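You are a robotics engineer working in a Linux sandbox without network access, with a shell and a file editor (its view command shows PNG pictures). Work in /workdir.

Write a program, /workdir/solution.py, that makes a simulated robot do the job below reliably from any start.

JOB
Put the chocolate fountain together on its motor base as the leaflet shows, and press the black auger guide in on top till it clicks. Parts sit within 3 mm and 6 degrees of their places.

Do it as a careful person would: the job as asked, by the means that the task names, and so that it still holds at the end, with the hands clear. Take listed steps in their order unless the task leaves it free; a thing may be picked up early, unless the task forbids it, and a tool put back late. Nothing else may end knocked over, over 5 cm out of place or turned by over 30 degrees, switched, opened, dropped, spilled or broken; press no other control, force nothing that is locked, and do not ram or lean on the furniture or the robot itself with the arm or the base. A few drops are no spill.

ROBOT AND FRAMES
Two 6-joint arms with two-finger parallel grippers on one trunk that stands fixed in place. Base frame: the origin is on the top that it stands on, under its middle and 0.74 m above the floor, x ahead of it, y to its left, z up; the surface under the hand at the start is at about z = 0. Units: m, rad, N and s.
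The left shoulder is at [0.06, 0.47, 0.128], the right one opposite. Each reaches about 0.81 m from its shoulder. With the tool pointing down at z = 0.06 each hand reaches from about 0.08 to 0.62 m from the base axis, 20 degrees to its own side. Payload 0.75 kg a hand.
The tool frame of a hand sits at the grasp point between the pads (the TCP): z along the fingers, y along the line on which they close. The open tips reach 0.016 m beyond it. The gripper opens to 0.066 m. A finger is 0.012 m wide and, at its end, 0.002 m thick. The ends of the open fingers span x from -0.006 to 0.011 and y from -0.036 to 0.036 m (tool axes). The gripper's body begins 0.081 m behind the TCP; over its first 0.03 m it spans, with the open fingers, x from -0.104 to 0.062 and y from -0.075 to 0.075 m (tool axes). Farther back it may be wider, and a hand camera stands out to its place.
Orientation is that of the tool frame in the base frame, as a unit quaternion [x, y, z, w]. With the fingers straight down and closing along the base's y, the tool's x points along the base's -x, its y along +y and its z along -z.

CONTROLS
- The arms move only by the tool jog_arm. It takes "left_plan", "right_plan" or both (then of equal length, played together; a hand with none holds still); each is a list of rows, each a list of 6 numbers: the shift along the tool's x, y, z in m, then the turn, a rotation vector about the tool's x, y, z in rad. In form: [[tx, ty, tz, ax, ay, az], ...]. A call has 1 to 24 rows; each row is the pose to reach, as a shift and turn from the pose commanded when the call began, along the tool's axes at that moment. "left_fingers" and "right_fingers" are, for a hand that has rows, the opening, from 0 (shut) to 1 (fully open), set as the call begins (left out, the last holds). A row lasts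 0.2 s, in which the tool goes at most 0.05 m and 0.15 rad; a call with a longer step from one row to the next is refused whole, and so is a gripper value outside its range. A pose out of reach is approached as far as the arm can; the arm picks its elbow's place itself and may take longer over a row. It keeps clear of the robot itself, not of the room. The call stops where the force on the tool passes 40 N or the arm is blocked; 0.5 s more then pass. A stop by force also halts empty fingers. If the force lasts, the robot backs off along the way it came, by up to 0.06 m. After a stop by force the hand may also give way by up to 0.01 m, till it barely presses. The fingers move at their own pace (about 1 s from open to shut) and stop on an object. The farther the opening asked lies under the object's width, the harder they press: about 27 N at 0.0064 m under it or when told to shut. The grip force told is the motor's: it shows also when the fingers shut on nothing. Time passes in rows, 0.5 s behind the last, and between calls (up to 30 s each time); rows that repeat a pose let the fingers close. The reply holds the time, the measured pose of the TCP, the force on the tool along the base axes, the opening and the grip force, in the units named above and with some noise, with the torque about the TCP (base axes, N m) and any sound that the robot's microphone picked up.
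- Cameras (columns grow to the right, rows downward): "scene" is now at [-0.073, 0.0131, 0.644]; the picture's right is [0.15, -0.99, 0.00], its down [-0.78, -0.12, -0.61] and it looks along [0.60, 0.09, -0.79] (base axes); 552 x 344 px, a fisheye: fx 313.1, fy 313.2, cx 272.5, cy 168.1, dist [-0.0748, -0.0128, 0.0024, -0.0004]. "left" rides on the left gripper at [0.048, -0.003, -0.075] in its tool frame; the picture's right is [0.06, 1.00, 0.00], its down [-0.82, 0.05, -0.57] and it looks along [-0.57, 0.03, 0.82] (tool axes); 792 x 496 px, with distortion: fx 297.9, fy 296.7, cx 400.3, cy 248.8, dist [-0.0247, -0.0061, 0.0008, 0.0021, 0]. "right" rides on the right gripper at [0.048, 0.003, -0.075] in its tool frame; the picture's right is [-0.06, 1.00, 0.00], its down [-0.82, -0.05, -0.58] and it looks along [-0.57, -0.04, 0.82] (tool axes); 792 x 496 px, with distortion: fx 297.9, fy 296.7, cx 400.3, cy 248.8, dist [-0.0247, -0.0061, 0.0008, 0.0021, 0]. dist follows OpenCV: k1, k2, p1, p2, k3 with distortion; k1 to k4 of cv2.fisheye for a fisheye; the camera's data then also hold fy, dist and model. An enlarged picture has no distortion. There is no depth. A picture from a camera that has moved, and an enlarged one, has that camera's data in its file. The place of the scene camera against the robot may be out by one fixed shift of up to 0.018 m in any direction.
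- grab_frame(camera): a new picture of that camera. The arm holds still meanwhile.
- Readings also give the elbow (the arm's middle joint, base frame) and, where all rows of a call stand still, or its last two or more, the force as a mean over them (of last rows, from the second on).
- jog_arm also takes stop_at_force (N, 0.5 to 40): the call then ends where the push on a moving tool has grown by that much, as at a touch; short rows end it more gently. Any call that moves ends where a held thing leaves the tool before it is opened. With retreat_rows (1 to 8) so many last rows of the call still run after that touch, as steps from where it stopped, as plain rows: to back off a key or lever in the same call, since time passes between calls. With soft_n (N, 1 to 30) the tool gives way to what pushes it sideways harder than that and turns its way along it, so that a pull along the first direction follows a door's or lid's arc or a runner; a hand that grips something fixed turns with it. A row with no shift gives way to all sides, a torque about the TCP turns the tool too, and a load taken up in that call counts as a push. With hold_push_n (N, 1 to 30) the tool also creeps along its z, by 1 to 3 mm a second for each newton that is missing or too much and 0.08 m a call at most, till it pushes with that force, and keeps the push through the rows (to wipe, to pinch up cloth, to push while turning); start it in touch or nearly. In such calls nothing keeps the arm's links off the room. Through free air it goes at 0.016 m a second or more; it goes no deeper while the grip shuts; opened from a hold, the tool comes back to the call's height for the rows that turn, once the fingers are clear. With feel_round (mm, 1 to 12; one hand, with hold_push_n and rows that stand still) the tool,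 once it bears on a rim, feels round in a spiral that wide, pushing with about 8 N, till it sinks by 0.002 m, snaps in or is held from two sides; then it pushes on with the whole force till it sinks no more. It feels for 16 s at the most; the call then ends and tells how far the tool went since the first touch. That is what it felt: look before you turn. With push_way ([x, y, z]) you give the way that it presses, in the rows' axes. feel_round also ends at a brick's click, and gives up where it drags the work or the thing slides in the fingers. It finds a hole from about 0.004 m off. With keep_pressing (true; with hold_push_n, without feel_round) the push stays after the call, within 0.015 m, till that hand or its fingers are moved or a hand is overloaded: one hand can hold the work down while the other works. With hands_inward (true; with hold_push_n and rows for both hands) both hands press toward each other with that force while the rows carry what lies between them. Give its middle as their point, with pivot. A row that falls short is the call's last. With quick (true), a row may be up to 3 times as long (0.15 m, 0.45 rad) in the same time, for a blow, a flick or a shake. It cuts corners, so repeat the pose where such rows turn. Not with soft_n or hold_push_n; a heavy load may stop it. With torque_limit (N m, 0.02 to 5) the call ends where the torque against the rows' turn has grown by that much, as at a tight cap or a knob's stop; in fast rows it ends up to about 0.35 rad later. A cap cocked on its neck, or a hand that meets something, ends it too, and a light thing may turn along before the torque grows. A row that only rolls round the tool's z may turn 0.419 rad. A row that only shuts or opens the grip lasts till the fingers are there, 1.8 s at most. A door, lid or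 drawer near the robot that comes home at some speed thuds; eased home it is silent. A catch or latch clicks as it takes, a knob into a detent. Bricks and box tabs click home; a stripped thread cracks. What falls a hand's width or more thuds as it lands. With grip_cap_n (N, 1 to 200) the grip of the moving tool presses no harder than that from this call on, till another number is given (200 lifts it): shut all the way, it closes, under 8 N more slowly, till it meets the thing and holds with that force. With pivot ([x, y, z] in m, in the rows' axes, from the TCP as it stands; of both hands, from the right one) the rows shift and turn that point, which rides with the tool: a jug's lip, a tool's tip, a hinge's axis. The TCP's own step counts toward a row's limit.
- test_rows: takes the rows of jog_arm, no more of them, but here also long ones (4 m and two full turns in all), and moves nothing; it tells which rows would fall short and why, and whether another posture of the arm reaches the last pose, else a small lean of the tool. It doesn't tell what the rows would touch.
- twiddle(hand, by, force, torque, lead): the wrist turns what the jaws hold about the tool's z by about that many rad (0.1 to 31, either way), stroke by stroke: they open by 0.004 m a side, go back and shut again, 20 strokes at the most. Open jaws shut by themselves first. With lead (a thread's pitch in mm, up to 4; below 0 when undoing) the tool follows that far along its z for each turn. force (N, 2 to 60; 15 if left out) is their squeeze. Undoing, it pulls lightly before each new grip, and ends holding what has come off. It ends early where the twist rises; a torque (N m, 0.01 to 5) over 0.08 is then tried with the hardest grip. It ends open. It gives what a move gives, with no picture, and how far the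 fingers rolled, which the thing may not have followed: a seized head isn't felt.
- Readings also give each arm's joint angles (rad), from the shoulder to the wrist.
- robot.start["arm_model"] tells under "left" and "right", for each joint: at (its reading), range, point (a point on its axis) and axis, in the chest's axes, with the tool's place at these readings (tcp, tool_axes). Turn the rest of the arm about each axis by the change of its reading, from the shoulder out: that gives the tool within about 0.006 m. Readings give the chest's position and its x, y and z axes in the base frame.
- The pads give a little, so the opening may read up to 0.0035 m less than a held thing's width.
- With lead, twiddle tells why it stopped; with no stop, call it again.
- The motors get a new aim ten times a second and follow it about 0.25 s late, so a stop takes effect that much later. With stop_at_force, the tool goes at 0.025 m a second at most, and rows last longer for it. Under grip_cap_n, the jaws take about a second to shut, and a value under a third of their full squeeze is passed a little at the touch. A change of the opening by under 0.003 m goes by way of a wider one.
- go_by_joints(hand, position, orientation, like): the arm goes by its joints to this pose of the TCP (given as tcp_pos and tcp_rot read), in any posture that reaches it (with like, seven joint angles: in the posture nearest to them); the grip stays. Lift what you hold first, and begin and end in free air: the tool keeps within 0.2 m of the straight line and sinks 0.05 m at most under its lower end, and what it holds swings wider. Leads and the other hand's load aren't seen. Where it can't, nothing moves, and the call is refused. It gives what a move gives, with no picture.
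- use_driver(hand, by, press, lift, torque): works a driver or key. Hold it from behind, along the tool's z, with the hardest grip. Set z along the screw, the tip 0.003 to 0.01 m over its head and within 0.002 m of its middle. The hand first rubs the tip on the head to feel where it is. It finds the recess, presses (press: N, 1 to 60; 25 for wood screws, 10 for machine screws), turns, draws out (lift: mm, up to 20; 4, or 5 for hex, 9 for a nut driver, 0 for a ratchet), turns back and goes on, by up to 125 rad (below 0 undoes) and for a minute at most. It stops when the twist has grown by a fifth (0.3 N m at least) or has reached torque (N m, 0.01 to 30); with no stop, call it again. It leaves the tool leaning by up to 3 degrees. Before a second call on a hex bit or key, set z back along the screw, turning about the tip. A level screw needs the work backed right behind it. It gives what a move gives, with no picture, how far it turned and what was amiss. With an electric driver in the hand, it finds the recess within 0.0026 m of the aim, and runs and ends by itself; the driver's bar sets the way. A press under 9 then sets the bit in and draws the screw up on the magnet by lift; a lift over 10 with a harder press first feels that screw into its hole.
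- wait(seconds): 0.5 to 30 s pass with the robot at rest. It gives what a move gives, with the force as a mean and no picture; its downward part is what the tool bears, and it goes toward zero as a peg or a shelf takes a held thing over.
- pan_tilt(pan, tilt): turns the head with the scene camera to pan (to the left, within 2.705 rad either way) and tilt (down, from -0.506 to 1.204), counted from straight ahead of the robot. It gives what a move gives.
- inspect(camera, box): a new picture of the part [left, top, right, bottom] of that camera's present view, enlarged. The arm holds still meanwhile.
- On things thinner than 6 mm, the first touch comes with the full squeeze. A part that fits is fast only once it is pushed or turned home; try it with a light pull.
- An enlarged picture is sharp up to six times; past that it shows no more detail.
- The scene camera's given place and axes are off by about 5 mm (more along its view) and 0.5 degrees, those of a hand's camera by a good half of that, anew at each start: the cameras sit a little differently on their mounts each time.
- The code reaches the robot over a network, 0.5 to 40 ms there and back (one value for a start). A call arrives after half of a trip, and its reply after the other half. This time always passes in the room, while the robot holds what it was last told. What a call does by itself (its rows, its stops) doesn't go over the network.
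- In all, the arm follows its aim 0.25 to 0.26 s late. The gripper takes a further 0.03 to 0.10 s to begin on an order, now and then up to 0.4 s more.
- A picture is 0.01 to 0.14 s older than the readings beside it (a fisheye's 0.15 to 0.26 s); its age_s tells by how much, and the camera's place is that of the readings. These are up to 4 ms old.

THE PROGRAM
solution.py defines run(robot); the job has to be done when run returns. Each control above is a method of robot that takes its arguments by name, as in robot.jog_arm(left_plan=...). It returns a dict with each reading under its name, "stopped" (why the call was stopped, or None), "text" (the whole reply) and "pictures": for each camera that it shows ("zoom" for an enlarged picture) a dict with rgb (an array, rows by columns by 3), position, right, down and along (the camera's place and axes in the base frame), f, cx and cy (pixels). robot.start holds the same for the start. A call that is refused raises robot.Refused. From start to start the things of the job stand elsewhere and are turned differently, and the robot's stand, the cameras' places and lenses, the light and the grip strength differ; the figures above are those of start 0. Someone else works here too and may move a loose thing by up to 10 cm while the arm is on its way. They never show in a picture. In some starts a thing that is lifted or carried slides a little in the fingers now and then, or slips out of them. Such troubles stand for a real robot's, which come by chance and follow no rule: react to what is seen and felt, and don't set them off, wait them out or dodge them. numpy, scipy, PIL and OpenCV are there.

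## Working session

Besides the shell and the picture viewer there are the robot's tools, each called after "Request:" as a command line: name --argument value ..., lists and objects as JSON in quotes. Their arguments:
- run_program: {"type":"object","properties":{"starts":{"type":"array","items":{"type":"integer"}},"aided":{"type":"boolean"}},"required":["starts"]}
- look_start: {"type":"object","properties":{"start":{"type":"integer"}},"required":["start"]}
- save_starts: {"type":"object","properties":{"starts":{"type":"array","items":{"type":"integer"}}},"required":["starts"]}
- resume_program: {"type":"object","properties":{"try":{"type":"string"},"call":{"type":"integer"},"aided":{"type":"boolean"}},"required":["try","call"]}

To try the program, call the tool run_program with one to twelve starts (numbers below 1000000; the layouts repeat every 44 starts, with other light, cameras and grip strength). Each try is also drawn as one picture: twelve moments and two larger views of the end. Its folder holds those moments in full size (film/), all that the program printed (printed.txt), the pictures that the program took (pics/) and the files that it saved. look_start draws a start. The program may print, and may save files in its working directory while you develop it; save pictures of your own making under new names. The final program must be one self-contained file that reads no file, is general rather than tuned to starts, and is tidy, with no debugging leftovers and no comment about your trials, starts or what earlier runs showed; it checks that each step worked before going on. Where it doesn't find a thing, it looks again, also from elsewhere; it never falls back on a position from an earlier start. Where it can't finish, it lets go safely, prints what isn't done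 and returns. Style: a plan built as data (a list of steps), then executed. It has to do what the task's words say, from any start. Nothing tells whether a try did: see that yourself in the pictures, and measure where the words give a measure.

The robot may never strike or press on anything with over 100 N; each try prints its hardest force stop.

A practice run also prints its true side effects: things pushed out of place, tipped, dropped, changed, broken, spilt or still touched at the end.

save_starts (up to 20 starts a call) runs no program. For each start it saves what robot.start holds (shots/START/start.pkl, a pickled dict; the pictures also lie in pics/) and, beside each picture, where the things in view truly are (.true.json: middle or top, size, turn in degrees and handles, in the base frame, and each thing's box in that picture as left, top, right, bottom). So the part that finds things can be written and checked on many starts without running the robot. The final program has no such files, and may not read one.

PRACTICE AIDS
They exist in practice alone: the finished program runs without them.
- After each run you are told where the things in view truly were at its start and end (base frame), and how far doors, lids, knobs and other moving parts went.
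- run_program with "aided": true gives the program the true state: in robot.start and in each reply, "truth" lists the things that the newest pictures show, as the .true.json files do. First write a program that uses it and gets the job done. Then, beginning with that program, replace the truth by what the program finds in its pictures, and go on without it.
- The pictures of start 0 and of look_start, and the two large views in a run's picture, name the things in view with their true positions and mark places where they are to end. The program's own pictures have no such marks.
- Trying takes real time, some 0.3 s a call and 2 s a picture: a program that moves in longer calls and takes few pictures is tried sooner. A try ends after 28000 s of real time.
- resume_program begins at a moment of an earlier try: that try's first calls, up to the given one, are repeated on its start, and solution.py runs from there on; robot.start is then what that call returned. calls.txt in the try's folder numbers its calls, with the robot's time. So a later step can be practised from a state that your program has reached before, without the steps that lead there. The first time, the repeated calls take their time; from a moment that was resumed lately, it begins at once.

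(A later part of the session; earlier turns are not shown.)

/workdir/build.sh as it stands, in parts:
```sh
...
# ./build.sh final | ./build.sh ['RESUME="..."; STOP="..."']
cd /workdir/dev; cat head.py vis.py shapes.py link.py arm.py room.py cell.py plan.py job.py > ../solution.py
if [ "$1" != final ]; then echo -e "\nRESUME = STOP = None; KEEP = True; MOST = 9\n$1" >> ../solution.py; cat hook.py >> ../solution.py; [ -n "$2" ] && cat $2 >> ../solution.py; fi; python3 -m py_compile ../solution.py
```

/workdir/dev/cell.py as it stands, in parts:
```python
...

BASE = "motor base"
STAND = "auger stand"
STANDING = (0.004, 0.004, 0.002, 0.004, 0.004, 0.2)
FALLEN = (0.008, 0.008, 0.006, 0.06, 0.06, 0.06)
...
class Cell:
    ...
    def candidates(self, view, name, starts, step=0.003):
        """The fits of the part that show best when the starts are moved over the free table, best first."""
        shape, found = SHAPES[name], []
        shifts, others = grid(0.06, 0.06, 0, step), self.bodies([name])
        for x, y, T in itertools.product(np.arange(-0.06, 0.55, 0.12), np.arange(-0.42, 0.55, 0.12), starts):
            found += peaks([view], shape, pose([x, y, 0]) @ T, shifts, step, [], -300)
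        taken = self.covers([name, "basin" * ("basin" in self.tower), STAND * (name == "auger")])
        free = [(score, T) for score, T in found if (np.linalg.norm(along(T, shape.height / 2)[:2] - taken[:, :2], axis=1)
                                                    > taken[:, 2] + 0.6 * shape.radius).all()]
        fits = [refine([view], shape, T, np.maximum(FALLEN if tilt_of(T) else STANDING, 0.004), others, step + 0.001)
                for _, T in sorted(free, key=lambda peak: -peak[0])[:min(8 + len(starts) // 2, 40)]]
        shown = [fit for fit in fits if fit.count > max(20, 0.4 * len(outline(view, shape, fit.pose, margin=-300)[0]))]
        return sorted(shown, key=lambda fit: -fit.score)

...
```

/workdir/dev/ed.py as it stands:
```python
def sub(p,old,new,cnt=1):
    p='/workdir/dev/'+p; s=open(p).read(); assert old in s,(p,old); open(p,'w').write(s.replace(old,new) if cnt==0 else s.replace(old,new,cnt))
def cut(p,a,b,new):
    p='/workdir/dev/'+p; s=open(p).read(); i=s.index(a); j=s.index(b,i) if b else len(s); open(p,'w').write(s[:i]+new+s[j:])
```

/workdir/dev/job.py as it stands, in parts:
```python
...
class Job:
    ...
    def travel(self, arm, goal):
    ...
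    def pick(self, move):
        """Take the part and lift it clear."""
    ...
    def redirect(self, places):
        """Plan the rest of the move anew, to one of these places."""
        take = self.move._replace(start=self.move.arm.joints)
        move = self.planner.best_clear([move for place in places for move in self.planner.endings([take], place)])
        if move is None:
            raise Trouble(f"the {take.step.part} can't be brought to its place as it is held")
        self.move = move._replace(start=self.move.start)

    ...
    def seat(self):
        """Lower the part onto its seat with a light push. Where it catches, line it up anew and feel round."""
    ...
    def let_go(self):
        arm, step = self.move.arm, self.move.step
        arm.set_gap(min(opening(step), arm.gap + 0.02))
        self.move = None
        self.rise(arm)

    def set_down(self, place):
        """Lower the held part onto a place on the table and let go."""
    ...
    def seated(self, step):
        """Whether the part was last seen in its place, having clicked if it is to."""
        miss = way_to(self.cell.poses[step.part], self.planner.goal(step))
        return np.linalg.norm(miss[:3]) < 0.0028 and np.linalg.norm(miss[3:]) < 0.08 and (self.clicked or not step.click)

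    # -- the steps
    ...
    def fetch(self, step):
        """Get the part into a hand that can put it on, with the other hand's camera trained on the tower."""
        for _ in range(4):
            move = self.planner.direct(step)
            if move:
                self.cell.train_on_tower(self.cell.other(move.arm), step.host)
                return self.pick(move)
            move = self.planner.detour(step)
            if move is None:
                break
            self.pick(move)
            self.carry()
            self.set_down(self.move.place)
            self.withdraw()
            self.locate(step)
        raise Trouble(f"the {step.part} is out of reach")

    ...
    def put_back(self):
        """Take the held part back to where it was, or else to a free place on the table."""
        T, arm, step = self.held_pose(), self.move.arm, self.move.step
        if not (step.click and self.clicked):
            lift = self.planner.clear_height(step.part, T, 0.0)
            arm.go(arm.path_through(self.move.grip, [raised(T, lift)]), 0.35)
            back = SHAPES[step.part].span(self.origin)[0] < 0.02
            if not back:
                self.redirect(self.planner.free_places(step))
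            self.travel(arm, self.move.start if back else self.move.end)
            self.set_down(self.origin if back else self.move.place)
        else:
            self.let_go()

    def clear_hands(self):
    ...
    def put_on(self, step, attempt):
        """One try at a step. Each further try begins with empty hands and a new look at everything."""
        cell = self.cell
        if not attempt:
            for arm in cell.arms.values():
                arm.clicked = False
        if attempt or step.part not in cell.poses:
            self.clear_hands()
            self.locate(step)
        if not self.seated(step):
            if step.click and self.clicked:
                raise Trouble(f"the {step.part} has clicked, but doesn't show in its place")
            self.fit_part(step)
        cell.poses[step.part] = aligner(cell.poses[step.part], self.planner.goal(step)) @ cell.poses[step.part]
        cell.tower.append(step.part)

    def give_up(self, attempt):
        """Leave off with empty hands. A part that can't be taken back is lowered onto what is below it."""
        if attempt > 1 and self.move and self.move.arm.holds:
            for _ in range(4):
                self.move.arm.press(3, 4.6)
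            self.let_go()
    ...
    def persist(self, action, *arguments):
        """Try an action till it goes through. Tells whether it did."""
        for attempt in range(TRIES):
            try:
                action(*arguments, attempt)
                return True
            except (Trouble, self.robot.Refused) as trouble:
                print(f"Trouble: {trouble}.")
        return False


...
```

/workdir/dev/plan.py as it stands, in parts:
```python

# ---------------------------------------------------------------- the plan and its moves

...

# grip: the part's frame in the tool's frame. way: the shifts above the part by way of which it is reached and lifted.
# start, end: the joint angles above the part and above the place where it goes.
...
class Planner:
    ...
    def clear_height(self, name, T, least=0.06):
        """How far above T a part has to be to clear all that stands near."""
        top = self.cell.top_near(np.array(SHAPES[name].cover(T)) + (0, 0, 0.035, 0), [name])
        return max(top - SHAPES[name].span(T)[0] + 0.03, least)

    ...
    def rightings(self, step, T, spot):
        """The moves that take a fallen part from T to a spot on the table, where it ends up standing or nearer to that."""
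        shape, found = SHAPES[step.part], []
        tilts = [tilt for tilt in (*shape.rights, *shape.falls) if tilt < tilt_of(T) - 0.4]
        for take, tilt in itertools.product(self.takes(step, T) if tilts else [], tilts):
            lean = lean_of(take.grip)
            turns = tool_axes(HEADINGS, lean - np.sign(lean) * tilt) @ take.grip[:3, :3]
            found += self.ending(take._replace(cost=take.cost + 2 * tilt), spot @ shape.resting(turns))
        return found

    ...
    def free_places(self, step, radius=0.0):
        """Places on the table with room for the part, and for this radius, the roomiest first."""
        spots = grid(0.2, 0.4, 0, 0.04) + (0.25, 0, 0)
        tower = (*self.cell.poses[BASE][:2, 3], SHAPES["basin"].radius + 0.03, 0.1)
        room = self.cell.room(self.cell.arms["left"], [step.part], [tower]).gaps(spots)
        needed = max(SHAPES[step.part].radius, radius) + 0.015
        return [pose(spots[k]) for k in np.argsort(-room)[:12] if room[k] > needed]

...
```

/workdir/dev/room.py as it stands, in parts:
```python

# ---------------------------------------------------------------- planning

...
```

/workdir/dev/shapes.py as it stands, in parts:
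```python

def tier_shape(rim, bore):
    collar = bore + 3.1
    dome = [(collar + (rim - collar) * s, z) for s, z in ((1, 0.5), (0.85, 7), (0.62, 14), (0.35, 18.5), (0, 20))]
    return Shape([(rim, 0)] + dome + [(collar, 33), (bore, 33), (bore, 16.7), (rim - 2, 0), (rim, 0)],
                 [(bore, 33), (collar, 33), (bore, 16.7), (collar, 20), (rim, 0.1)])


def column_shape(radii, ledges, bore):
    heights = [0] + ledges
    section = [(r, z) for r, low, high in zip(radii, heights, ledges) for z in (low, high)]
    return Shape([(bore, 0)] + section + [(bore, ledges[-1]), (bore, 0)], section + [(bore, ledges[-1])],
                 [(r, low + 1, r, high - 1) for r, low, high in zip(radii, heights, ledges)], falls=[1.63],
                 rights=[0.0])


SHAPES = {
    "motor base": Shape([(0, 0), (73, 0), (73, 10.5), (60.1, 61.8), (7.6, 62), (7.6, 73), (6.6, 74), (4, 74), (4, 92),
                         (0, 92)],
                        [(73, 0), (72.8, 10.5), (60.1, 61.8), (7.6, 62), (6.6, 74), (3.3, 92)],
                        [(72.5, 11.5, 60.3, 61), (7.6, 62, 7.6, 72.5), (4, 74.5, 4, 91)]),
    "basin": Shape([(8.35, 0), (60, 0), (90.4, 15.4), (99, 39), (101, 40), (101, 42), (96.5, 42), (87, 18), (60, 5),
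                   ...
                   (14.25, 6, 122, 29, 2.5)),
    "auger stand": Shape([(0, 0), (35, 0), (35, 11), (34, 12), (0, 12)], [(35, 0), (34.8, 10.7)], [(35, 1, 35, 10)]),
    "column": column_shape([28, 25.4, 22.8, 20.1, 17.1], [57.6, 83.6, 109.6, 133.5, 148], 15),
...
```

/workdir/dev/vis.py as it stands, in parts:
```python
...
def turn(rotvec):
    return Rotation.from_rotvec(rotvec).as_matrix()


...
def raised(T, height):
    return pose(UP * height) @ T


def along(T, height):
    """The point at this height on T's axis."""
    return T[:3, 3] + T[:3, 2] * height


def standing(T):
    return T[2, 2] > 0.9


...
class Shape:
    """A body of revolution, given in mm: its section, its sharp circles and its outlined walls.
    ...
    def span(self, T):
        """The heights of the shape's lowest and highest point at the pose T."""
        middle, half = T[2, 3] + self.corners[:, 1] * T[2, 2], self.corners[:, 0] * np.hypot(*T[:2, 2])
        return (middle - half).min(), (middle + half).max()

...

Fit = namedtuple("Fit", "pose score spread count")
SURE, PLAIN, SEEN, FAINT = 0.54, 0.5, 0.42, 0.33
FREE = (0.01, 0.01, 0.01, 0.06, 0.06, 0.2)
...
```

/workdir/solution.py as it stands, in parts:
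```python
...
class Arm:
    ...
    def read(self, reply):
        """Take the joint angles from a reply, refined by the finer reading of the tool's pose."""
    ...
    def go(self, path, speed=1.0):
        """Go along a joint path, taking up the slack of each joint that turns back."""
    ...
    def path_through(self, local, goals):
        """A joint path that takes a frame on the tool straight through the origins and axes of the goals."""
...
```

```bash
cd /workdir/dev; mkdir -p old7; cp *.py old7/; cat > head.py <<'EOF'
"""Puts the chocolate fountain together on its motor base and clicks the auger guide in.

PLAN lists the steps in the leaflet's order. Each part is found by fitting its outline to the edges in the cameras'
pictures, gripped under the eye of the hand's camera, lined up over the tower with all three cameras and lowered with a
light push. With the hands clear it is then checked in its seat. A step that goes wrong is begun anew, with empty hands
and a new look at the table.
"""

import contextlib
import itertools
import re
from collections import namedtuple

import cv2
import numpy as np
from scipy.spatial import ConvexHull
from scipy.spatial.transform import Rotation

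# ---------------------------------------------------------------- the plan

BASE = "motor base"
STAND = "auger stand"

# host, seat: the part from which this one's place is reckoned, and its height above that.
# entry: how far above its seat it is lined up before it goes on.
# grip, top: the height at which it is held, and that at which this hold ends.
# lean, most_lean: how far the hand should and may lean with it.
# click: whether it is pressed in till it clicks.
Step = namedtuple("Step", "part host seat entry grip top lean most_lean click", defaults=[False])
PLAN = [
    Step("basin", BASE, 0.0620, 0.034, 0.0120, 0.0176, 0.2, 0.45),
    Step("auger", BASE, 0.0740, 0.022, 0.1345, 0.1440, 0.7, 1.15),
    Step("column", "basin", 0.0042, 0.134, 0.1220, 0.1335, 0.3, 1.15),
    Step("large tier", "column", 0.0409, 0.056, 0.0275, 0.0330, 0.2, 0.85),
    Step("medium tier", "column", 0.0669, 0.053, 0.0275, 0.0330, 0.2, 0.85),
    Step("small tier", "column", 0.0929, 0.042, 0.0275, 0.0330, 0.2, 0.85),
    Step("crown", "column", 0.1340, 0.018, 0.0155, 0.0210, 0.2, 0.85),
    Step("auger guide", "column", 0.1404, 0.014, 0.0220, 0.0320, 0.1, 0.60, click=True),
]


EOF
cat > /tmp/e.py <<'EOF'
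exec(open('ed.py').read())
cut('plan.py', "# ---------------------------------------------------------------- the plan and its moves", "# grip: the part's frame", "# ---------------------------------------------------------------- choosing moves\n\n")
sub('cell.py', 'BASE = "motor base"\nSTAND = "auger stand"\n', "# How far a fitted pose may lie from where it was sought, in shift and in turn.\n")
sub('room.py', "- planning", "- keeping clear")
sub('shapes.py', "\n\ndef tier_shape(rim, bore):\n", '\n\n# ---------------------------------------------------------------- the parts\n\n\ndef tier_shape(rim, bore):\n    """A dome with a collar on top."""\n')
sub('shapes.py', "def column_shape(radii, ledges, bore):\n", 'def column_shape(radii, ledges, bore):\n    """A tube that narrows at each of its ledges."""\n')
sub('shapes.py', '    "motor base": Shape([(0, 0), (73, 0), (73, 10.5), (60.1, 61.8), (7.6, 62), (7.6, 73), (6.6, 74), (4, 74), (4, 92),\n                         (0, 92)],\n                        [(73, 0), (72.8, 10.5), (60.1, 61.8), (7.6, 62), (6.6, 74), (3.3, 92)],\n                        [(72.5', '    BASE: Shape([(0, 0), (73, 0), (73, 10.5), (60.1, 61.8), (7.6, 62), (7.6, 73), (6.6, 74), (4, 74), (4, 92), (0, 92)],\n                [(73, 0), (72.8, 10.5), (60.1, 61.8), (7.6, 62), (6.6, 74), (3.3, 92)],\n                [(72.5')
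sub('shapes.py', '"auger stand": Shape', 'STAND: Shape')
sub('vis.py', 'Fit = namedtuple("Fit", "pose score spread count")\n', '# score: the share of the outline that lies on edges, from 0 to 1. spread: the pose\'s covariance. count: points used.\nFit = namedtuple("Fit", "pose score spread count")\n')
sub('cell.py', """        free = [(score, T) for score, T in found if (np.linalg.norm(along(T, shape.height / 2)[:2] - taken[:, :2], axis=1)
                                                    > taken[:, 2] + 0.6 * shape.radius).all()]
""", """        centres, reach = taken[:, :2], taken[:, 2] + 0.6 * shape.radius
        free = [(score, T) for score, T in found
                if (np.linalg.norm(along(T, shape.height / 2)[:2] - centres, axis=1) > reach).all()]
""")
sub('plan.py', '"""The moves that take a fallen part from T to a spot on the table, where it ends up standing or nearer to that."""', '"""The moves that take a fallen part from T to a spot on the table, where it ends up more nearly standing."""')
sub('job.py', """        return np.linalg.norm(miss[:3]) < 0.0028 and np.linalg.norm(miss[3:]) < 0.08 and (self.clicked or not step.click)
""", """        in_place = np.linalg.norm(miss[:3]) < 0.0028 and np.linalg.norm(miss[3:]) < 0.08
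        return in_place and (self.clicked or not step.click)
""")
sub('job.py', "except (Trouble, self.robot.Refused) as trouble:", "except (Trouble, ValueError, self.robot.Refused) as trouble:")
sub('job.py', """        if not (step.click and self.clicked):
            lift = self.planner.clear_height(step.part, T, 0.0)
            arm.go(arm.path_through(self.move.grip, [raised(T, lift)]), 0.35)
            back = SHAPES[step.part].span(self.origin)[0] < 0.02
            if not back:
                self.redirect(self.planner.free_places(step))
            self.travel(arm, self.move.start if back else self.move.end)
            self.set_down(self.origin if back else self.move.place)
        else:
            self.let_go()
""", """        if step.click and self.clicked:
            self.let_go()
            return
        lift = self.planner.clear_height(step.part, T, 0.0)
        arm.go(arm.path_through(self.move.grip, [raised(T, lift)]), 0.35)
        back = SHAPES[step.part].span(self.origin)[0] < 0.02
        if not back:
            self.redirect(self.planner.free_places(step))
        self.travel(arm, self.move.start if back else self.move.end)
        self.set_down(self.origin if back else self.move.place)
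""")
sub('job.py', """                return self.pick(move)
""", """                self.pick(move)
                return
""")
EOF
python3 /tmp/e.py; cd ..; ./build.sh final; awk 'length>120{print FILENAME": "FNR": "length}' solution.py; sed -n 36,46p solution.py; ./build.sh
```

```text
    Step("small tier", "column", 0.0929, 0.042, 0.0275, 0.0330, 0.2, 0.85),
    Step("crown", "column", 0.1340, 0.018, 0.0155, 0.0210, 0.2, 0.85),
    Step("auger guide", "column", 0.1404, 0.014, 0.0220, 0.0320, 0.1, 0.60, click=True),
]


# ---------------------------------------------------------------- geometry

UP = np.array([0.0, 0.0, 1.0])
```

Request:
run_program --starts '[44,45,46,47,48,49,50,51]' --aided true

```text
start 44: the program ran to its end; ended at 565 s after 490 calls; force stops 0; side effects: none; picture: runs/034_start44/film.png
truly, at the start (base frame, m): fountain motor base middle [0.295, 0.151, 0.046], turned -89.0 degrees; fountain basin middle [0.399, 0.388, 0.021], turned -87.0 degrees; auger middle [0.159, 0.272, 0.083], turned -104.0 degrees; fountain column middle [0.139, 0.089, 0.074], turned -140.0 degrees; large tier middle [0.413, -0.192, 0.017], turned 14.0 degrees; medium tier middle [0.431, -0.009, 0.017], turned -101.0 degrees; small tier middle [0.166, -0.171, 0.017], turned 79.0 degrees; crown middle [0.225, -0.042, 0.011], turned -163.0 degrees; auger guide middle [0.412, 0.185, 0.017], turned -71.0 degrees; auger stand middle [0.159, 0.272, 0.015], turned -104.0 degrees; leaflet middle [0.619, 0.11, 0.133], turned -90.0 degrees; purple tea tin middle [0.345, -0.34, 0.03], turned -65.0 degrees; green tea tin middle [0.435, -0.34, 0.03], turned -92.0 degrees; red tea tin middle [0.345, -0.425, 0.03], turned -74.0 degrees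; yellow tea tin middle [0.435, -0.425, 0.03], turned -101.0 degrees
truly, at the end (base frame, m): fountain motor base middle [0.295, 0.151, 0.046], turned -89.0 degrees; fountain basin middle [0.295, 0.151, 0.083], turned -133.0 degrees; fountain column middle [0.295, 0.151, 0.14], turned -122.0 degrees; large tier middle [0.295, 0.151, 0.124], turned 135.0 degrees; medium tier middle [0.296, 0.151, 0.15], turned -85.0 degrees; small tier middle [0.295, 0.151, 0.176], turned 94.0 degrees; crown middle [0.295, 0.151, 0.211], turned -148.0 degrees; auger guide middle [0.295, 0.151, 0.223], turned 20.0 degrees; purple tea tin middle [0.345, -0.34, 0.03], turned -65.0 degrees; red tea tin middle [0.345, -0.425, 0.03], turned -74.0 degrees; green tea tin middle [0.435, -0.34, 0.03], turned -92.0 degrees; auger stand middle [0.16, 0.27, 0.015], turned -104.0 degrees; tea scoop middle [0.245, -0.43, 0.009], turned -90.0 degrees; yellow tea tin middle [0.435, -0.425, 0.03], turned -101.0 degrees; blue tea tin middle [0.345, -0.51, 0.03], turned -83.0 degrees; black tea tin middle [0.435, -0.51, 0.03], turned -110.0 degrees
Done: all parts sit in their places, and the auger guide has clicked.

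start 45: the program ran to its end; ended at 512 s after 474 calls; force stops 0; side effects: none; picture: runs/034_start45/film.png
truly, at the start (base frame, m): fountain motor base middle [0.249, 0.136, 0.046], turned -98.0 degrees; fountain basin middle [0.296, 0.355, 0.021], turned -92.0 degrees; auger middle [-0.007, 0.261, 0.083], turned -110.0 degrees; fountain column middle [0.063, 0.103, 0.074], turned 116.0 degrees; large tier middle [0.293, -0.177, 0.017], turned -101.0 degrees; medium tier middle [0.34, -0.015, 0.017], turned -90.0 degrees; small tier middle [0.137, -0.195, 0.017], turned 5.0 degrees; crown middle [0.111, -0.023, 0.011], turned 39.0 degrees; auger guide middle [0.139, 0.299, 0.017], turned -133.0 degrees; black tea tin middle [0.335, -0.51, 0.03], turned -110.0 degrees; yellow tea tin middle [0.335, -0.425, 0.03], turned -101.0 degrees; green tea tin middle [0.335, -0.34, 0.03], turned -92.0 degrees; blue tea tin middle [0.245, -0.51, 0.03], turned -83.0 degrees; red tea tin middle [0.245, -0.425, 0.03], turned -74.0 degrees; purple tea tin middle [0.245, -0.34, 0.03], turned -65.0 degrees; leaflet middle [0.519, -0.68, 0.133], turned -90.0 degrees
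truly, at the end (base frame, m): fountain motor base middle [0.249, 0.136, 0.046], turned -98.0 degrees; fountain basin middle [0.249, 0.136, 0.083], turned -122.0 degrees; fountain column middle [0.249, 0.135, 0.14], turned 147.0 degrees; large tier middle [0.25, 0.134, 0.124], turned -117.0 degrees; medium tier middle [0.249, 0.134, 0.15], turned -75.0 degrees; small tier middle [0.25, 0.135, 0.176], turned -10.0 degrees; crown middle [0.25, 0.134, 0.211], turned 54.0 degrees; auger guide middle [0.249, 0.135, 0.223], turned -150.0 degrees; green tea tin middle [0.335, -0.34, 0.03], turned -92.0 degrees; purple tea tin middle [0.245, -0.34, 0.03], turned -65.0 degrees; yellow tea tin middle [0.335, -0.425, 0.03], turned -101.0 degrees; red tea tin middle [0.245, -0.425, 0.03], turned -74.0 degrees; black tea tin middle [0.335, -0.51, 0.03], turned -110.0 degrees; blue tea tin middle [0.245, -0.51, 0.03], turned -83.0 degrees; tea scoop middle [0.145, -0.43, 0.009], turned -90.0 degrees; leaflet middle [0.517, 0.1, 0.133], turned -90.0 degrees
Done: all parts sit in their places, and the auger guide has clicked.

start 46: the program ran to its end; ended at 768 s after 659 calls; force stops 0; side effects: none; picture: runs/034_start46/film.png
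truly, at the start (base frame, m): fountain motor base middle [0.37, 0.057, 0.046], turned 84.0 degrees; fountain basin middle [0.405, 0.26, 0.021], turned -90.0 degrees; auger middle [0.116, 0.252, 0.083], turned -111.0 degrees; fountain column middle [0.141, 0.023, 0.074], turned 159.0 degrees; large tier middle [0.402, -0.285, 0.017], turned -103.0 degrees; medium tier middle [0.413, -0.104, 0.017], turned -90.0 degrees; small tier middle [0.133, -0.301, 0.017], turned 97.0 degrees; crown middle [0.248, -0.166, 0.011], turned -164.0 degrees; auger guide middle [0.228, 0.014, 0.017], turned 66.0 degrees; purple tea tin middle [0.345, -0.44, 0.03], turned -65.0 degrees; leaflet middle [0.617, -0.006, 0.133], turned -90.0 degrees; green tea tin middle [0.435, -0.44, 0.03], turned -92.0 degrees; red tea tin middle [0.345, -0.525, 0.03], turned -74.0 degrees; auger stand middle [0.116, 0.252, 0.015], turned -111.0 degrees; yellow tea tin middle [0.435, -0.525, 0.03], turned -101.0 degrees; tea scoop middle [0.245, -0.53, 0.009], turned -90.0 degrees
truly, at the end (base frame, m): fountain motor base middle [0.371, 0.057, 0.046], turned 84.0 degrees; fountain basin middle [0.371, 0.056, 0.083], turned -131.0 degrees; fountain column middle [0.372, 0.057, 0.14], turned -175.0 degrees; large tier middle [0.372, 0.057, 0.124], turned -66.0 degrees; medium tier middle [0.372, 0.057, 0.15], turned -73.0 degrees; small tier middle [0.372, 0.057, 0.176], turned -39.0 degrees; crown middle [0.372, 0.056, 0.211], turned -45.0 degrees; auger guide middle [0.372, 0.057, 0.223], turned 19.0 degrees; purple tea tin middle [0.345, -0.44, 0.03], turned -65.0 degrees; green tea tin middle [0.435, -0.44, 0.03], turned -92.0 degrees; red tea tin middle [0.345, -0.525, 0.03], turned -74.0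 degrees; yellow tea tin middle [0.435, -0.525, 0.03], turned -101.0 degrees; tea scoop middle [0.245, -0.53, 0.009], turned -90.0 degrees; auger stand middle [0.115, 0.25, 0.015], turned -111.0 degrees; blue tea tin middle [0.345, -0.61, 0.03], turned -83.0 degrees; black tea tin middle [0.435, -0.61, 0.03], turned -110.0 degrees
Trouble: the right arm didn't get there: stopped in row 9 (right hand): the held thing left the tool; the commanded pose is now the measured one.
Trouble: something is in the right hand's way.
Trouble: the crown isn't where it was.
Done: all parts sit in their places, and the auger guide has clicked.

start 47: the program ran to its end; ended at 698 s after 606 calls; force stops 0; side effects: none; picture: runs/034_start47/film.png
truly, at the start (base frame, m): fountain motor base middle [0.223, 0.036, 0.046], turned 176.0 degrees; fountain basin middle [0.383, 0.26, 0.021], turned -87.0 degrees; auger middle [0.164, 0.197, 0.083], turned -112.0 degrees; fountain column middle [0.381, 0.01, 0.074], turned -124.0 degrees; large tier middle [0.497, -0.316, 0.017], turned -10.0 degrees; medium tier middle [0.413, -0.122, 0.017], turned -94.0 degrees; small tier middle [0.272, -0.251, 0.017], turned 114.0 degrees; crown middle [0.041, -0.138, 0.011], turned 176.0 degrees; auger guide middle [0.269, -0.122, 0.017], turned -78.0 degrees; auger stand middle [0.164, 0.197, 0.015], turned -112.0 degrees; leaflet middle [0.619, 0.01, 0.133], turned -90.0 degrees; purple tea tin middle [0.345, -0.44, 0.03], turned -65.0 degrees; green tea tin middle [0.435, -0.44, 0.03], turned -92.0 degrees; red tea tin middle [0.345, -0.525, 0.03], turned -74.0 degrees; tea scoop middle [0.245, -0.53, 0.009], turned -90.0 degrees; yellow tea tin middle [0.435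, -0.525, 0.03], turned -101.0 degrees
truly, at the end (base frame, m): fountain motor base middle [0.223, 0.036, 0.046], turned 176.0 degrees; fountain basin middle [0.223, 0.036, 0.083], turned -121.0 degrees; auger middle [0.223, 0.036, 0.145], turned -122.0 degrees; fountain column middle [0.223, 0.037, 0.14], turned -145.0 degrees; large tier middle [0.222, 0.036, 0.124], turned 28.0 degrees; medium tier middle [0.222, 0.037, 0.15], turned -81.0 degrees; small tier middle [0.223, 0.037, 0.176], turned 129.0 degrees; crown middle [0.223, 0.036, 0.211], turned -138.0 degrees; auger guide middle [0.223, 0.037, 0.223], turned -51.0 degrees; purple tea tin middle [0.345, -0.44, 0.03], turned -65.0 degrees; green tea tin middle [0.435, -0.44, 0.03], turned -92.0 degrees; red tea tin middle [0.345, -0.525, 0.03], turned -74.0 degrees; auger stand middle [0.164, 0.197, 0.015], turned -112.0 degrees; tea scoop middle [0.245, -0.53, 0.009], turned -90.0 degrees; yellow tea tin middle [0.435, -0.525, 0.03], turned -101.0 degrees; blue tea tin middle [0.345, -0.61, 0.03], turned -83.0 degrees
Trouble: the crown isn't where it was.
Done: all parts sit in their places, and the auger guide has clicked.

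start 48: the program ran to its end; ended at 574 s after 519 calls; force stops 0; side effects: none; picture: runs/034_start48/film.png
truly, at the start (base frame, m): fountain motor base middle [0.298, 0.017, 0.046], turned -105.0 degrees; fountain basin middle [0.396, 0.288, 0.021], turned -91.0 degrees; auger middle [0.114, 0.163, 0.083], turned -122.0 degrees; fountain column middle [0.223, 0.176, 0.074], turned -107.0 degrees; large tier middle [0.464, -0.311, 0.017], turned -5.0 degrees; medium tier middle [0.432, -0.145, 0.017], turned -73.0 degrees; small tier middle [0.272, -0.159, 0.017], turned -17.0 degrees; crown middle [0.118, -0.159, 0.011], turned -77.0 degrees; auger guide middle [0.147, 0.071, 0.017], turned -16.0 degrees; auger stand middle [0.114, 0.163, 0.015], turned -122.0 degrees; leaflet middle [0.619, 0.01, 0.133], turned -90.0 degrees; purple tea tin middle [0.345, -0.44, 0.03], turned -65.0 degrees; green tea tin middle [0.435, -0.44, 0.03], turned -92.0 degrees; red tea tin middle [0.345, -0.525, 0.03], turned -74.0 degrees; yellow tea tin middle [0.435, -0.525, 0.03], turned -101.0 degrees; tea scoop middle [0.245, -0.53, 0.009], turned -90.0 degrees
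truly, at the end (base frame, m): fountain motor base middle [0.298, 0.017, 0.046], turned -105.0 degrees; fountain basin middle [0.297, 0.017, 0.083], turned -119.0 degrees; fountain column middle [0.297, 0.018, 0.14], turned -119.0 degrees; large tier middle [0.297, 0.018, 0.124], turned 40.0 degrees; medium tier middle [0.297, 0.018, 0.15], turned -43.0 degrees; small tier middle [0.297, 0.018, 0.176], turned 13.0 degrees; crown middle [0.297, 0.018, 0.211], turned -65.0 degrees; auger guide middle [0.297, 0.018, 0.223], turned -16.0 degrees; purple tea tin middle [0.345, -0.44, 0.03], turned -65.0 degrees; green tea tin middle [0.435, -0.44, 0.03], turned -92.0 degrees; red tea tin middle [0.345, -0.525, 0.03], turned -74.0 degrees; yellow tea tin middle [0.435, -0.525, 0.03], turned -101.0 degrees; tea scoop middle [0.245, -0.53, 0.009], turned -90.0 degrees; blue tea tin middle [0.345, -0.61, 0.03], turned -83.0 degrees; auger stand middle [0.113, 0.163, 0.015], turned -122.0 degrees; black tea tin middle [0.435, -0.61, 0.03], turned -110.0 degrees
Trouble: the large tier isn't where it was.
Done: all parts sit in their places, and the auger guide has clicked.

start 49: the program ran to its end; ended at 648 s after 581 calls; force stops 0; side effects: none; picture: runs/034_start49/film.png
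truly, at the start (base frame, m): fountain motor base middle [0.262, 0.054, 0.046], turned -89.0 degrees; fountain basin middle [0.342, 0.279, 0.021], turned -87.0 degrees; auger middle [0.121, 0.247, 0.083], turned -91.0 degrees; fountain column middle [0.012, 0.099, 0.074], turned 150.0 degrees; large tier middle [0.364, -0.261, 0.017], turned -89.0 degrees; medium tier middle [0.374, -0.108, 0.017], turned -90.0 degrees; small tier middle [0.216, -0.277, 0.017], turned 95.0 degrees; crown middle [0.073, -0.156, 0.011], turned 18.0 degrees; auger guide middle [0.178, -0.18, 0.017], turned -149.0 degrees; green tea tin middle [0.385, -0.44, 0.03], turned -92.0 degrees; purple tea tin middle [0.295, -0.44, 0.03], turned -65.0 degrees; leaflet middle [0.569, 0.01, 0.133], turned -90.0 degrees; yellow tea tin middle [0.385, -0.525, 0.03], turned -101.0 degrees; red tea tin middle [0.295, -0.525, 0.03], turned -74.0 degrees; auger stand middle [0.121, 0.247, 0.015], turned -91.0 degrees; tea scoop middle [0.195, -0.53, 0.009], turned -90.0 degrees
truly, at the end (base frame, m): fountain motor base middle [0.262, 0.054, 0.046], turned -89.0 degrees; fountain basin middle [0.263, 0.054, 0.083], turned -122.0 degrees; auger middle [0.262, 0.054, 0.145], turned -107.0 degrees; fountain column middle [0.263, 0.055, 0.14], turned 142.0 degrees; large tier middle [0.263, 0.055, 0.124], turned -50.0 degrees; medium tier middle [0.263, 0.054, 0.15], turned -73.0 degrees; small tier middle [0.263, 0.054, 0.176], turned -136.0 degrees; crown middle [0.262, 0.054, 0.211], turned 47.0 degrees; auger guide middle [0.263, 0.055, 0.223], turned -142.0 degrees; purple tea tin middle [0.295, -0.44, 0.03], turned -65.0 degrees; green tea tin middle [0.385, -0.44, 0.03], turned -92.0 degrees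; red tea tin middle [0.295, -0.525, 0.03], turned -74.0 degrees; yellow tea tin middle [0.385, -0.525, 0.03], turned -101.0 degrees; auger stand middle [0.121, 0.247, 0.015], turned -91.0 degrees; tea scoop middle [0.195, -0.53, 0.009], turned -90.0 degrees; blue tea tin middle [0.295, -0.61, 0.03], turned -83.0 degrees
Trouble: the right arm didn't get there: stopped in row 8 (right hand): the held thing left the tool; the commanded pose is now the measured one.
Done: all parts sit in their places, and the auger guide has clicked.

start 50: the program ran to its end; ended at 1070 s after 758 calls; force stops 0; side effects: none; picture: runs/034_start50/film.png
truly, at the start (base frame, m): fountain motor base middle [0.21, 0.09, 0.046], turned 107.0 degrees; fountain basin middle [0.344, 0.31, 0.021], turned -85.0 degrees; auger middle [0.132, 0.34, 0.083], turned -82.0 degrees; fountain column middle [0.04, 0.215, 0.074], turned 64.0 degrees; large tier middle [0.374, -0.194, 0.017], turned -3.0 degrees; medium tier middle [0.388, -0.035, 0.017], turned -97.0 degrees; small tier middle [0.042, -0.127, 0.017], turned 19.0 degrees; crown middle [0.212, -0.099, 0.011], turned -73.0 degrees; auger guide middle [0.186, 0.246, 0.017], turned -85.0 degrees; leaflet middle [0.567, 0.111, 0.133], turned -90.0 degrees; auger stand middle [0.132, 0.34, 0.015], turned -82.0 degrees; purple tea tin middle [0.295, -0.34, 0.03], turned -65.0 degrees; green tea tin middle [0.385, -0.34, 0.03], turned -92.0 degrees
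truly, at the end (base frame, m): fountain motor base middle [0.21, 0.09, 0.046], turned 107.0 degrees; fountain basin middle [0.21, 0.09, 0.083], turned -115.0 degrees; auger middle [0.21, 0.089, 0.145], turned -53.0 degrees; fountain column middle [0.211, 0.09, 0.14], turned 62.0 degrees; large tier middle [0.211, 0.089, 0.124], turned 71.0 degrees; medium tier middle [0.424, 0.037, 0.017], turned -108.0 degrees; small tier middle [0.042, -0.127, 0.017], turned 19.0 degrees; crown middle [0.212, -0.099, 0.011], turned -73.0 degrees; auger guide middle [0.186, 0.246, 0.017], turned -85.0 degrees; purple tea tin middle [0.295, -0.34, 0.03], turned -65.0 degrees; red tea tin middle [0.295, -0.425, 0.03], turned -74.0 degrees; green tea tin middle [0.385, -0.34, 0.03], turned -92.0 degrees; yellow tea tin middle [0.385, -0.425, 0.03], turned -101.0 degrees; auger stand middle [0.132, 0.34, 0.015], turned -82.0 degrees; tea scoop middle [0.195, -0.43, 0.009], turned -90.0 degrees; blue tea tin middle [0.295, -0.51, 0.03], turned -83.0 degrees
Trouble: the right arm didn't get there: stopped in row 6 (right hand): the held thing left the tool; the commanded pose is now the measured one.
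Trouble: the left arm didn't get there: stopped in row 11 (left hand): the held thing left the tool; the commanded pose is now the measured one.
Trouble: the medium tier isn't to be seen.
Trouble: the medium tier isn't to be seen.
Trouble: the medium tier isn't to be seen.
Trouble: the medium tier isn't to be seen.
Trouble: the medium tier isn't to be seen.
Trouble: the medium tier isn't to be seen.
Not done: medium tier, small tier, crown, auger guide.

start 51: the program ran to its end; ended at 657 s after 583 calls; force stops 0; side effects: none; picture: runs/034_start51/film.png
truly, at the start (base frame, m): fountain motor base middle [0.183, -0.067, 0.046], turned -163.0 degrees; fountain basin middle [0.381, 0.229, 0.021], turned -91.0 degrees; auger middle [0.177, 0.242, 0.083], turned -57.0 degrees; fountain column middle [0.186, 0.117, 0.074], turned -132.0 degrees; large tier middle [0.409, -0.3, 0.017], turned 104.0 degrees; medium tier middle [0.441, -0.107, 0.017], turned -82.0 degrees; small tier middle [0.176, -0.337, 0.017], turned -1.0 degrees; crown middle [0.047, -0.156, 0.011], turned -88.0 degrees; auger guide middle [0.227, -0.236, 0.017], turned 101.0 degrees; purple tea tin middle [0.345, -0.44, 0.03], turned -65.0 degrees; green tea tin middle [0.435, -0.44, 0.03], turned -92.0 degrees; red tea tin middle [0.345, -0.525, 0.03], turned -74.0 degrees; yellow tea tin middle [0.435, -0.525, 0.03], turned -101.0 degrees; tea scoop middle [0.245, -0.53, 0.009], turned -90.0 degrees; blue tea tin middle [0.345, -0.61, 0.03], turned -83.0 degrees; black tea tin middle [0.435, -0.61, 0.03], turned -110.0 degrees
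truly, at the end (base frame, m): fountain motor base middle [0.183, -0.067, 0.046], turned -163.0 degrees; fountain basin middle [0.184, -0.068, 0.083], turned -138.0 degrees; fountain column middle [0.184, -0.068, 0.14], turned -136.0 degrees; large tier middle [0.184, -0.068, 0.124], turned 151.0 degrees; medium tier middle [0.183, -0.068, 0.15], turned -35.0 degrees; small tier middle [0.184, -0.068, 0.176], turned 5.0 degrees; crown middle [0.184, -0.068, 0.211], turned -175.0 degrees; auger guide middle [0.184, -0.068, 0.223], turned 147.0 degrees; purple tea tin middle [0.345, -0.44, 0.03], turned -65.0 degrees; red tea tin middle [0.345, -0.525, 0.03], turned -74.0 degrees; green tea tin middle [0.435, -0.44, 0.03], turned -92.0 degrees; tea scoop middle [0.245, -0.53, 0.009], turned -90.0 degrees; auger stand middle [0.175, 0.244, 0.015], turned -57.0 degrees; yellow tea tin middle [0.435, -0.525, 0.03], turned -101.0 degrees; blue tea tin middle [0.345, -0.61, 0.03], turned -83.0 degrees; black tea tin middle [0.435, -0.61, 0.03], turned -110.0 degrees
Trouble: the right arm didn't get there: stopped in row 10 (right hand): the held thing left the tool; the commanded pose is now the measured one.
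Done: all parts sit in their places, and the auger guide has clicked.
```

```bash
cd /workdir; ./sum.py 034 | cut -c1-330 | grep -v "TROUBLE Done\|heard: snap\|TROUBLE Trouble: the .* arm didn't\|isn't to be seen"; for s in 46 49 50 51; do echo == $s; grep -B7 -A1 "STOPPED.*left the tool" runs/034_start$s/dbg.txt | cut -c1-170; done
```

```text
034_start44 basin L p1 0.60 1.1/-0.5/2 | auger R p1 0.63 0.4/-0.1/1 | colum L p3 0.59 0.7/-0.5/4 | large R p1 0.67 0.8/-0.5/5 | mediu L p1 0.72 0.5/0.1/1 | small L p1 0.73 0.1/0.1/1 | crown L p1 0.69 0.4/-0.2/5 | guide L p2f1 0.57 0.2/0.2/6
      c490 END real 919s
034_start45 basin L p1 0.55 1.1/-0.2/6 | auger R p1 0.59 0.4/0.1/1 | colum L p3 0.57 1.1/-0.2/6 | large L p2 0.48 0.3/0.2/4 | mediu L p1 0.63 0.6/0.1/3 | small L p1 0.58 0.4/0.2/4 | crown L p1 0.59 0.4/-0.1/4 | guide L p1 0.57 0.6/0.2/11
      c30 MOVED leaflet [0.519, -0.68, 0.133] [0.517, 0.1, 0.133] tilt 0
      c474 END real 882s
034_start46 basin L p2f1 0.53 0.8/-0.6/4 | auger R p1 0.64 0.2/-0.1/4 | colum L p3 0.57 0.9/-0.2/3 | large R p2f1 0.63 0.7/-0.1/2 | mediu R p0 0.68  | again R p2f1 0.69 0.2/0.1/5 | small R p0 0.74  | again R p1 0.70 0.2/0.1/4 | crown L p0 0.09  | again R p1 0.65 0.2/-0.0/7 | guide L p1 0.53 0.4/0.3/7
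      c335 STOPPED jog_arm stopped in row 9 (right hand): the held thing left the tool
      c450 TROUBLE Trouble: something is in the right hand's way.
      c530 MOVED crown [0.248, -0.166, 0.011] [0.287, -0.255, 0.011] tilt 0
      c532 TROUBLE Trouble: the crown isn't where it was.
      c659 END real 1193s
034_start47 basin L p2f1 0.63 1.0/-0.8/6 | auger R p1 0.57 0.6/0.2/2 | colum L p3 0.63 1.1/-0.3/5 | large R p2f1 0.60 0.7/-0.3/3 | mediu R p2 0.68 0.6/0.1/3 | small R p1 0.77 0.4/0.2/2 | crown L p0 0.06  | again L p1 0.63 0.3/-0.1/2 | guide R p1 0.51 0.1/0.2/7
      c210 MOVED auger [0.224, 0.038, 0.145] [0.223, 0.034, 0.145] tilt 2
      c224 MOVED auger [0.223, 0.038, 0.146] [0.223, 0.034, 0.145] tilt 1
      c458 MOVED crown [0.041, -0.138, 0.011] [0.01, -0.205, 0.011] tilt 0
      c460 TROUBLE Trouble: the crown isn't where it was.
      c606 END real 1154s
034_start48 basin L p1 0.60 0.7/-0.6/10 | auger R p1 0.61 0.3/0.1/1 | colum R p3 0.60 0.6/0.0/4 | large R p0 0.20  | again R p2f1 0.66 0.1/-0.1/3 | mediu R p1 0.73 0.3/0.1/2 | small R p1 0.72 0.5/0.1/2 | crown L p1 0.65 0.3/-0.0/2 | guide L p1 0.57 0.4/0.2/2
      c222 MOVED large tier [0.464, -0.311, 0.017] [0.547, -0.288, 0.017] tilt 0
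      c227 TROUBLE Trouble: the large tier isn't where it was.
      c519 END real 1002s
034_start49 basin L p2f1 0.58 0.4/-0.8/6 | auger R p1 0.58 0.6/0.3/1 | colum L p3 0.55 0.8/-0.0/3 | large R p0 0.70  | again R p3f1 0.58 0.6/-0.4/6 | mediu R p1 0.63 0.6/0.3/4 | small R p1 0.69 0.3/0.2/6 | crown L p1 0.63 0.5/-0.1/2 | guide L p1 0.55 0.4/0.2/2
      c236 STOPPED jog_arm stopped in row 8 (right hand): the held thing left the tool
      c581 END real 1103s
034_start50 basin L p1 0.53 0.8/-0.4/6 | auger L p1 0.51 0.7/0.3/3 | colum R p3 0.59 1.4/-0.1/7 | large R p0 0.69  | again  p0 0.64 0.1/-1.2/8 | mediu L p0 0.71  | again  p0 1.00  | again  p0 0.28 7.0/-2.9/117 | again  p0 0.27 6.5/-2.6/110 | again  p0 0.27 6.2/-2.7/103 | again  p0 0.27 6.8/-4.4/131 | again  p0 0.27 7.3/-2.1/120
      c250 STOPPED jog_arm stopped in row 6 (right hand): the held thing left the tool
      c291 STOPPED jog_arm stopped in row 11 (left hand): the held thing left the tool
      c291 TEXT heard: thud
      c758 TROUBLE Not done: medium tier, small tier, crown, auger guide.
      c758 END real 1825s
034_start51 basin L p1 0.61 0.7/-1.0/13 | auger L p1 0.55 0.6/-0.2/1 | colum R p3 0.65 0.6/-0.3/5 | large R p1 0.67 0.8/-0.0/10 | mediu R p2 0.68 0.3/0.1/2 | small R p2f1 0.72 0.7/0.1/3 | crown R p0 0.68  | again R p1 0.65 0.6/-0.1/3 | guide R p1 0.54 0.2/0.3/6
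      c456 STOPPED jog_arm stopped in row 10 (right hand): the held thing left the tool
      c456 TEXT heard: thud
      c583 END real 1111s
== 46
c326 #110 look_before_grip medium tier score 0.90 n233 moved [-6.3 -2.1 -1.7 -6.6 15.2]
c327   right approach miss [-2.2 -1.4 -5.2 -9.0 10.4] F [-3.9 -6.0 -0.6] gap [66.0]
c328   right bring miss [2.5 1.4 3.6 7.4 -6.7] F [1.8 -0.4 2.2] gap [66.0]
c330 #111 look_before_grip medium tier score 0.71 n341 moved [-0.3 0.4 0.8 -1.6 2.1]
c331   right approach miss [0.8 -0.6 -0.5 -1.2 -4.3] F [0.1 0.3 3.3] gap [66.0]
c333 #112 look_before_grip medium tier score 0.68 n319 moved [-0.0 -0.1 -0.1 -0.6 0.2]
c334   fingers right 0.000 gap [51.5]
c335 STOPPED jog_arm stopped in row 9 (right hand): the held thing left the tool
c336   aim_at play moved [-0.4 0.5 -0.9] F [0.8 -0.8 3.0] [-0.7 0.5 -0.4] dt 0.7
== 49
c226   gauge 3 [2.7 7.9 5.0 7.9 1.0 1.0] q [0.58 -0.08 2.22 0.02 0.60 0.02] lead [-2.3 -13.0 -8.7 1.3 -1.4 -6.1]
c228 #84 look_before_grip large tier score 0.77 n248 moved [-5.6 -0.9 0.3 -3.7 1.0]
c229   right bring miss [-1.5 1.1 -0.4 -2.7 0.3] F [-0.2 -0.4 3.1] gap [66.0]
c231 #85 look_before_grip large tier score 0.75 n287 moved [-0.1 -0.1 0.4 -1.8 1.8]
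c232   right approach miss [1.0 1.0 0.7 2.8 3.9] F [0.4 -1.3 2.4] gap [66.0]
c234 #86 look_before_grip large tier score 0.70 n275 moved [0.1 -0.2 0.1 0.9 0.6]
c235   fingers right 0.000 gap [55.9]
c236 STOPPED jog_arm stopped in row 8 (right hand): the held thing left the tool
c237   aim_at play moved [-2.5 0.3 -0.7] F [1.1 -1.0 -0.7] [-2.6 0.3 -2.5] dt 0.8
== 50
c240   gauge 3 [2.9 12.4 3.2 4.3 1.0 1.8] q [1.30 0.45 0.87 0.05 1.24 -0.01] lead [2.6 -21.0 -16.1 -4.8 -0.4 3.9]
c242 #87 check_grip large tier score 0.82 n250 moved [0.1 0.2 -0.2 0.1 -0.6]
c242   pads at [0.1 0.3 27.8] up 1.000
c246 #89 sight large tier score 0.69 n400 moved [0.1 1.6 1.0 3.5 -0.5] sd [0.8 1.3 0.7] SEAT [5.4 2.3 131.0 -8.7 -0.1] ERR [0.4 0.5 0.4] tilt 1 A [-0.3 0.0 0.1] [0.0 -0.1
c247   right bring miss [-2.1 -0.0 -0.3 5.6 5.5] F [4.4 13.5 3.0] gap [56.8]
c248   right bring miss [1.4 -0.8 2.3 -4.4 -2.9] F [1.5 4.2 1.5] gap [56.8]
c249   right land miss [0.8 0.3 -4.1 0.9 -2.9] F [0.9 0.0 1.2] gap [56.8]
c250 STOPPED jog_arm stopped in row 6 (right hand): the held thing left the tool
c251   aim_at play moved [-0.1 0.0 -0.1] F [-1.3 0.7 -0.4] [1.4 4.0 1.7] dt 0.7
--
c283 #105 look_before_grip medium tier score 0.78 n374 moved [0.0 -0.1 0.2 -0.8 -1.3]
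c284   left approach miss [-1.5 -1.3 0.1 0.2 3.8] F [1.6 -1.6 3.3] gap [66.0]
c286 #106 look_before_grip medium tier score 0.71 n353 moved [-0.1 0.0 0.1 1.5 0.2]
c287   fingers left 0.000 gap [51.3]
c288   left pick miss [2.9 -2.6 3.5 -11.2 -10.3] F [-0.7 0.9 -5.5] gap [51.3]
c290 #107 check_grip medium tier score 0.77 n306 moved [2.5 2.2 0.6 -6.1 -8.7]
c290   pads at [-0.7 -0.9 26.4] up 1.000
c291 STOPPED jog_arm stopped in row 11 (left hand): the held thing left the tool
c291 TEXT heard: thud
== 51
c448 #148 look_before_grip crown score 0.70 n657 moved [-0.1 -0.0 -0.1 0.8 2.4]
c449   right land miss [-1.5 0.1 1.4 -3.0 2.8] F [-0.2 0.9 3.2] gap [65.6]
c451 #149 look_before_grip crown score 0.69 n657 moved [0.1 -0.2 0.2 0.6 -0.7]
c452   fingers right 0.000 gap [57.0]
c453   right pick miss [1.1 1.8 0.5 4.4 -2.8] F [0.9 -0.5 -4.2] gap [57.0]
c455 #150 check_grip crown score 0.73 n556 moved [0.2 0.1 0.2 -2.0 -4.3]
c455   pads at [1.3 -0.1 13.5] up 1.000
c456 STOPPED jog_arm stopped in row 10 (right hand): the held thing left the tool
c456 TEXT heard: thud
```

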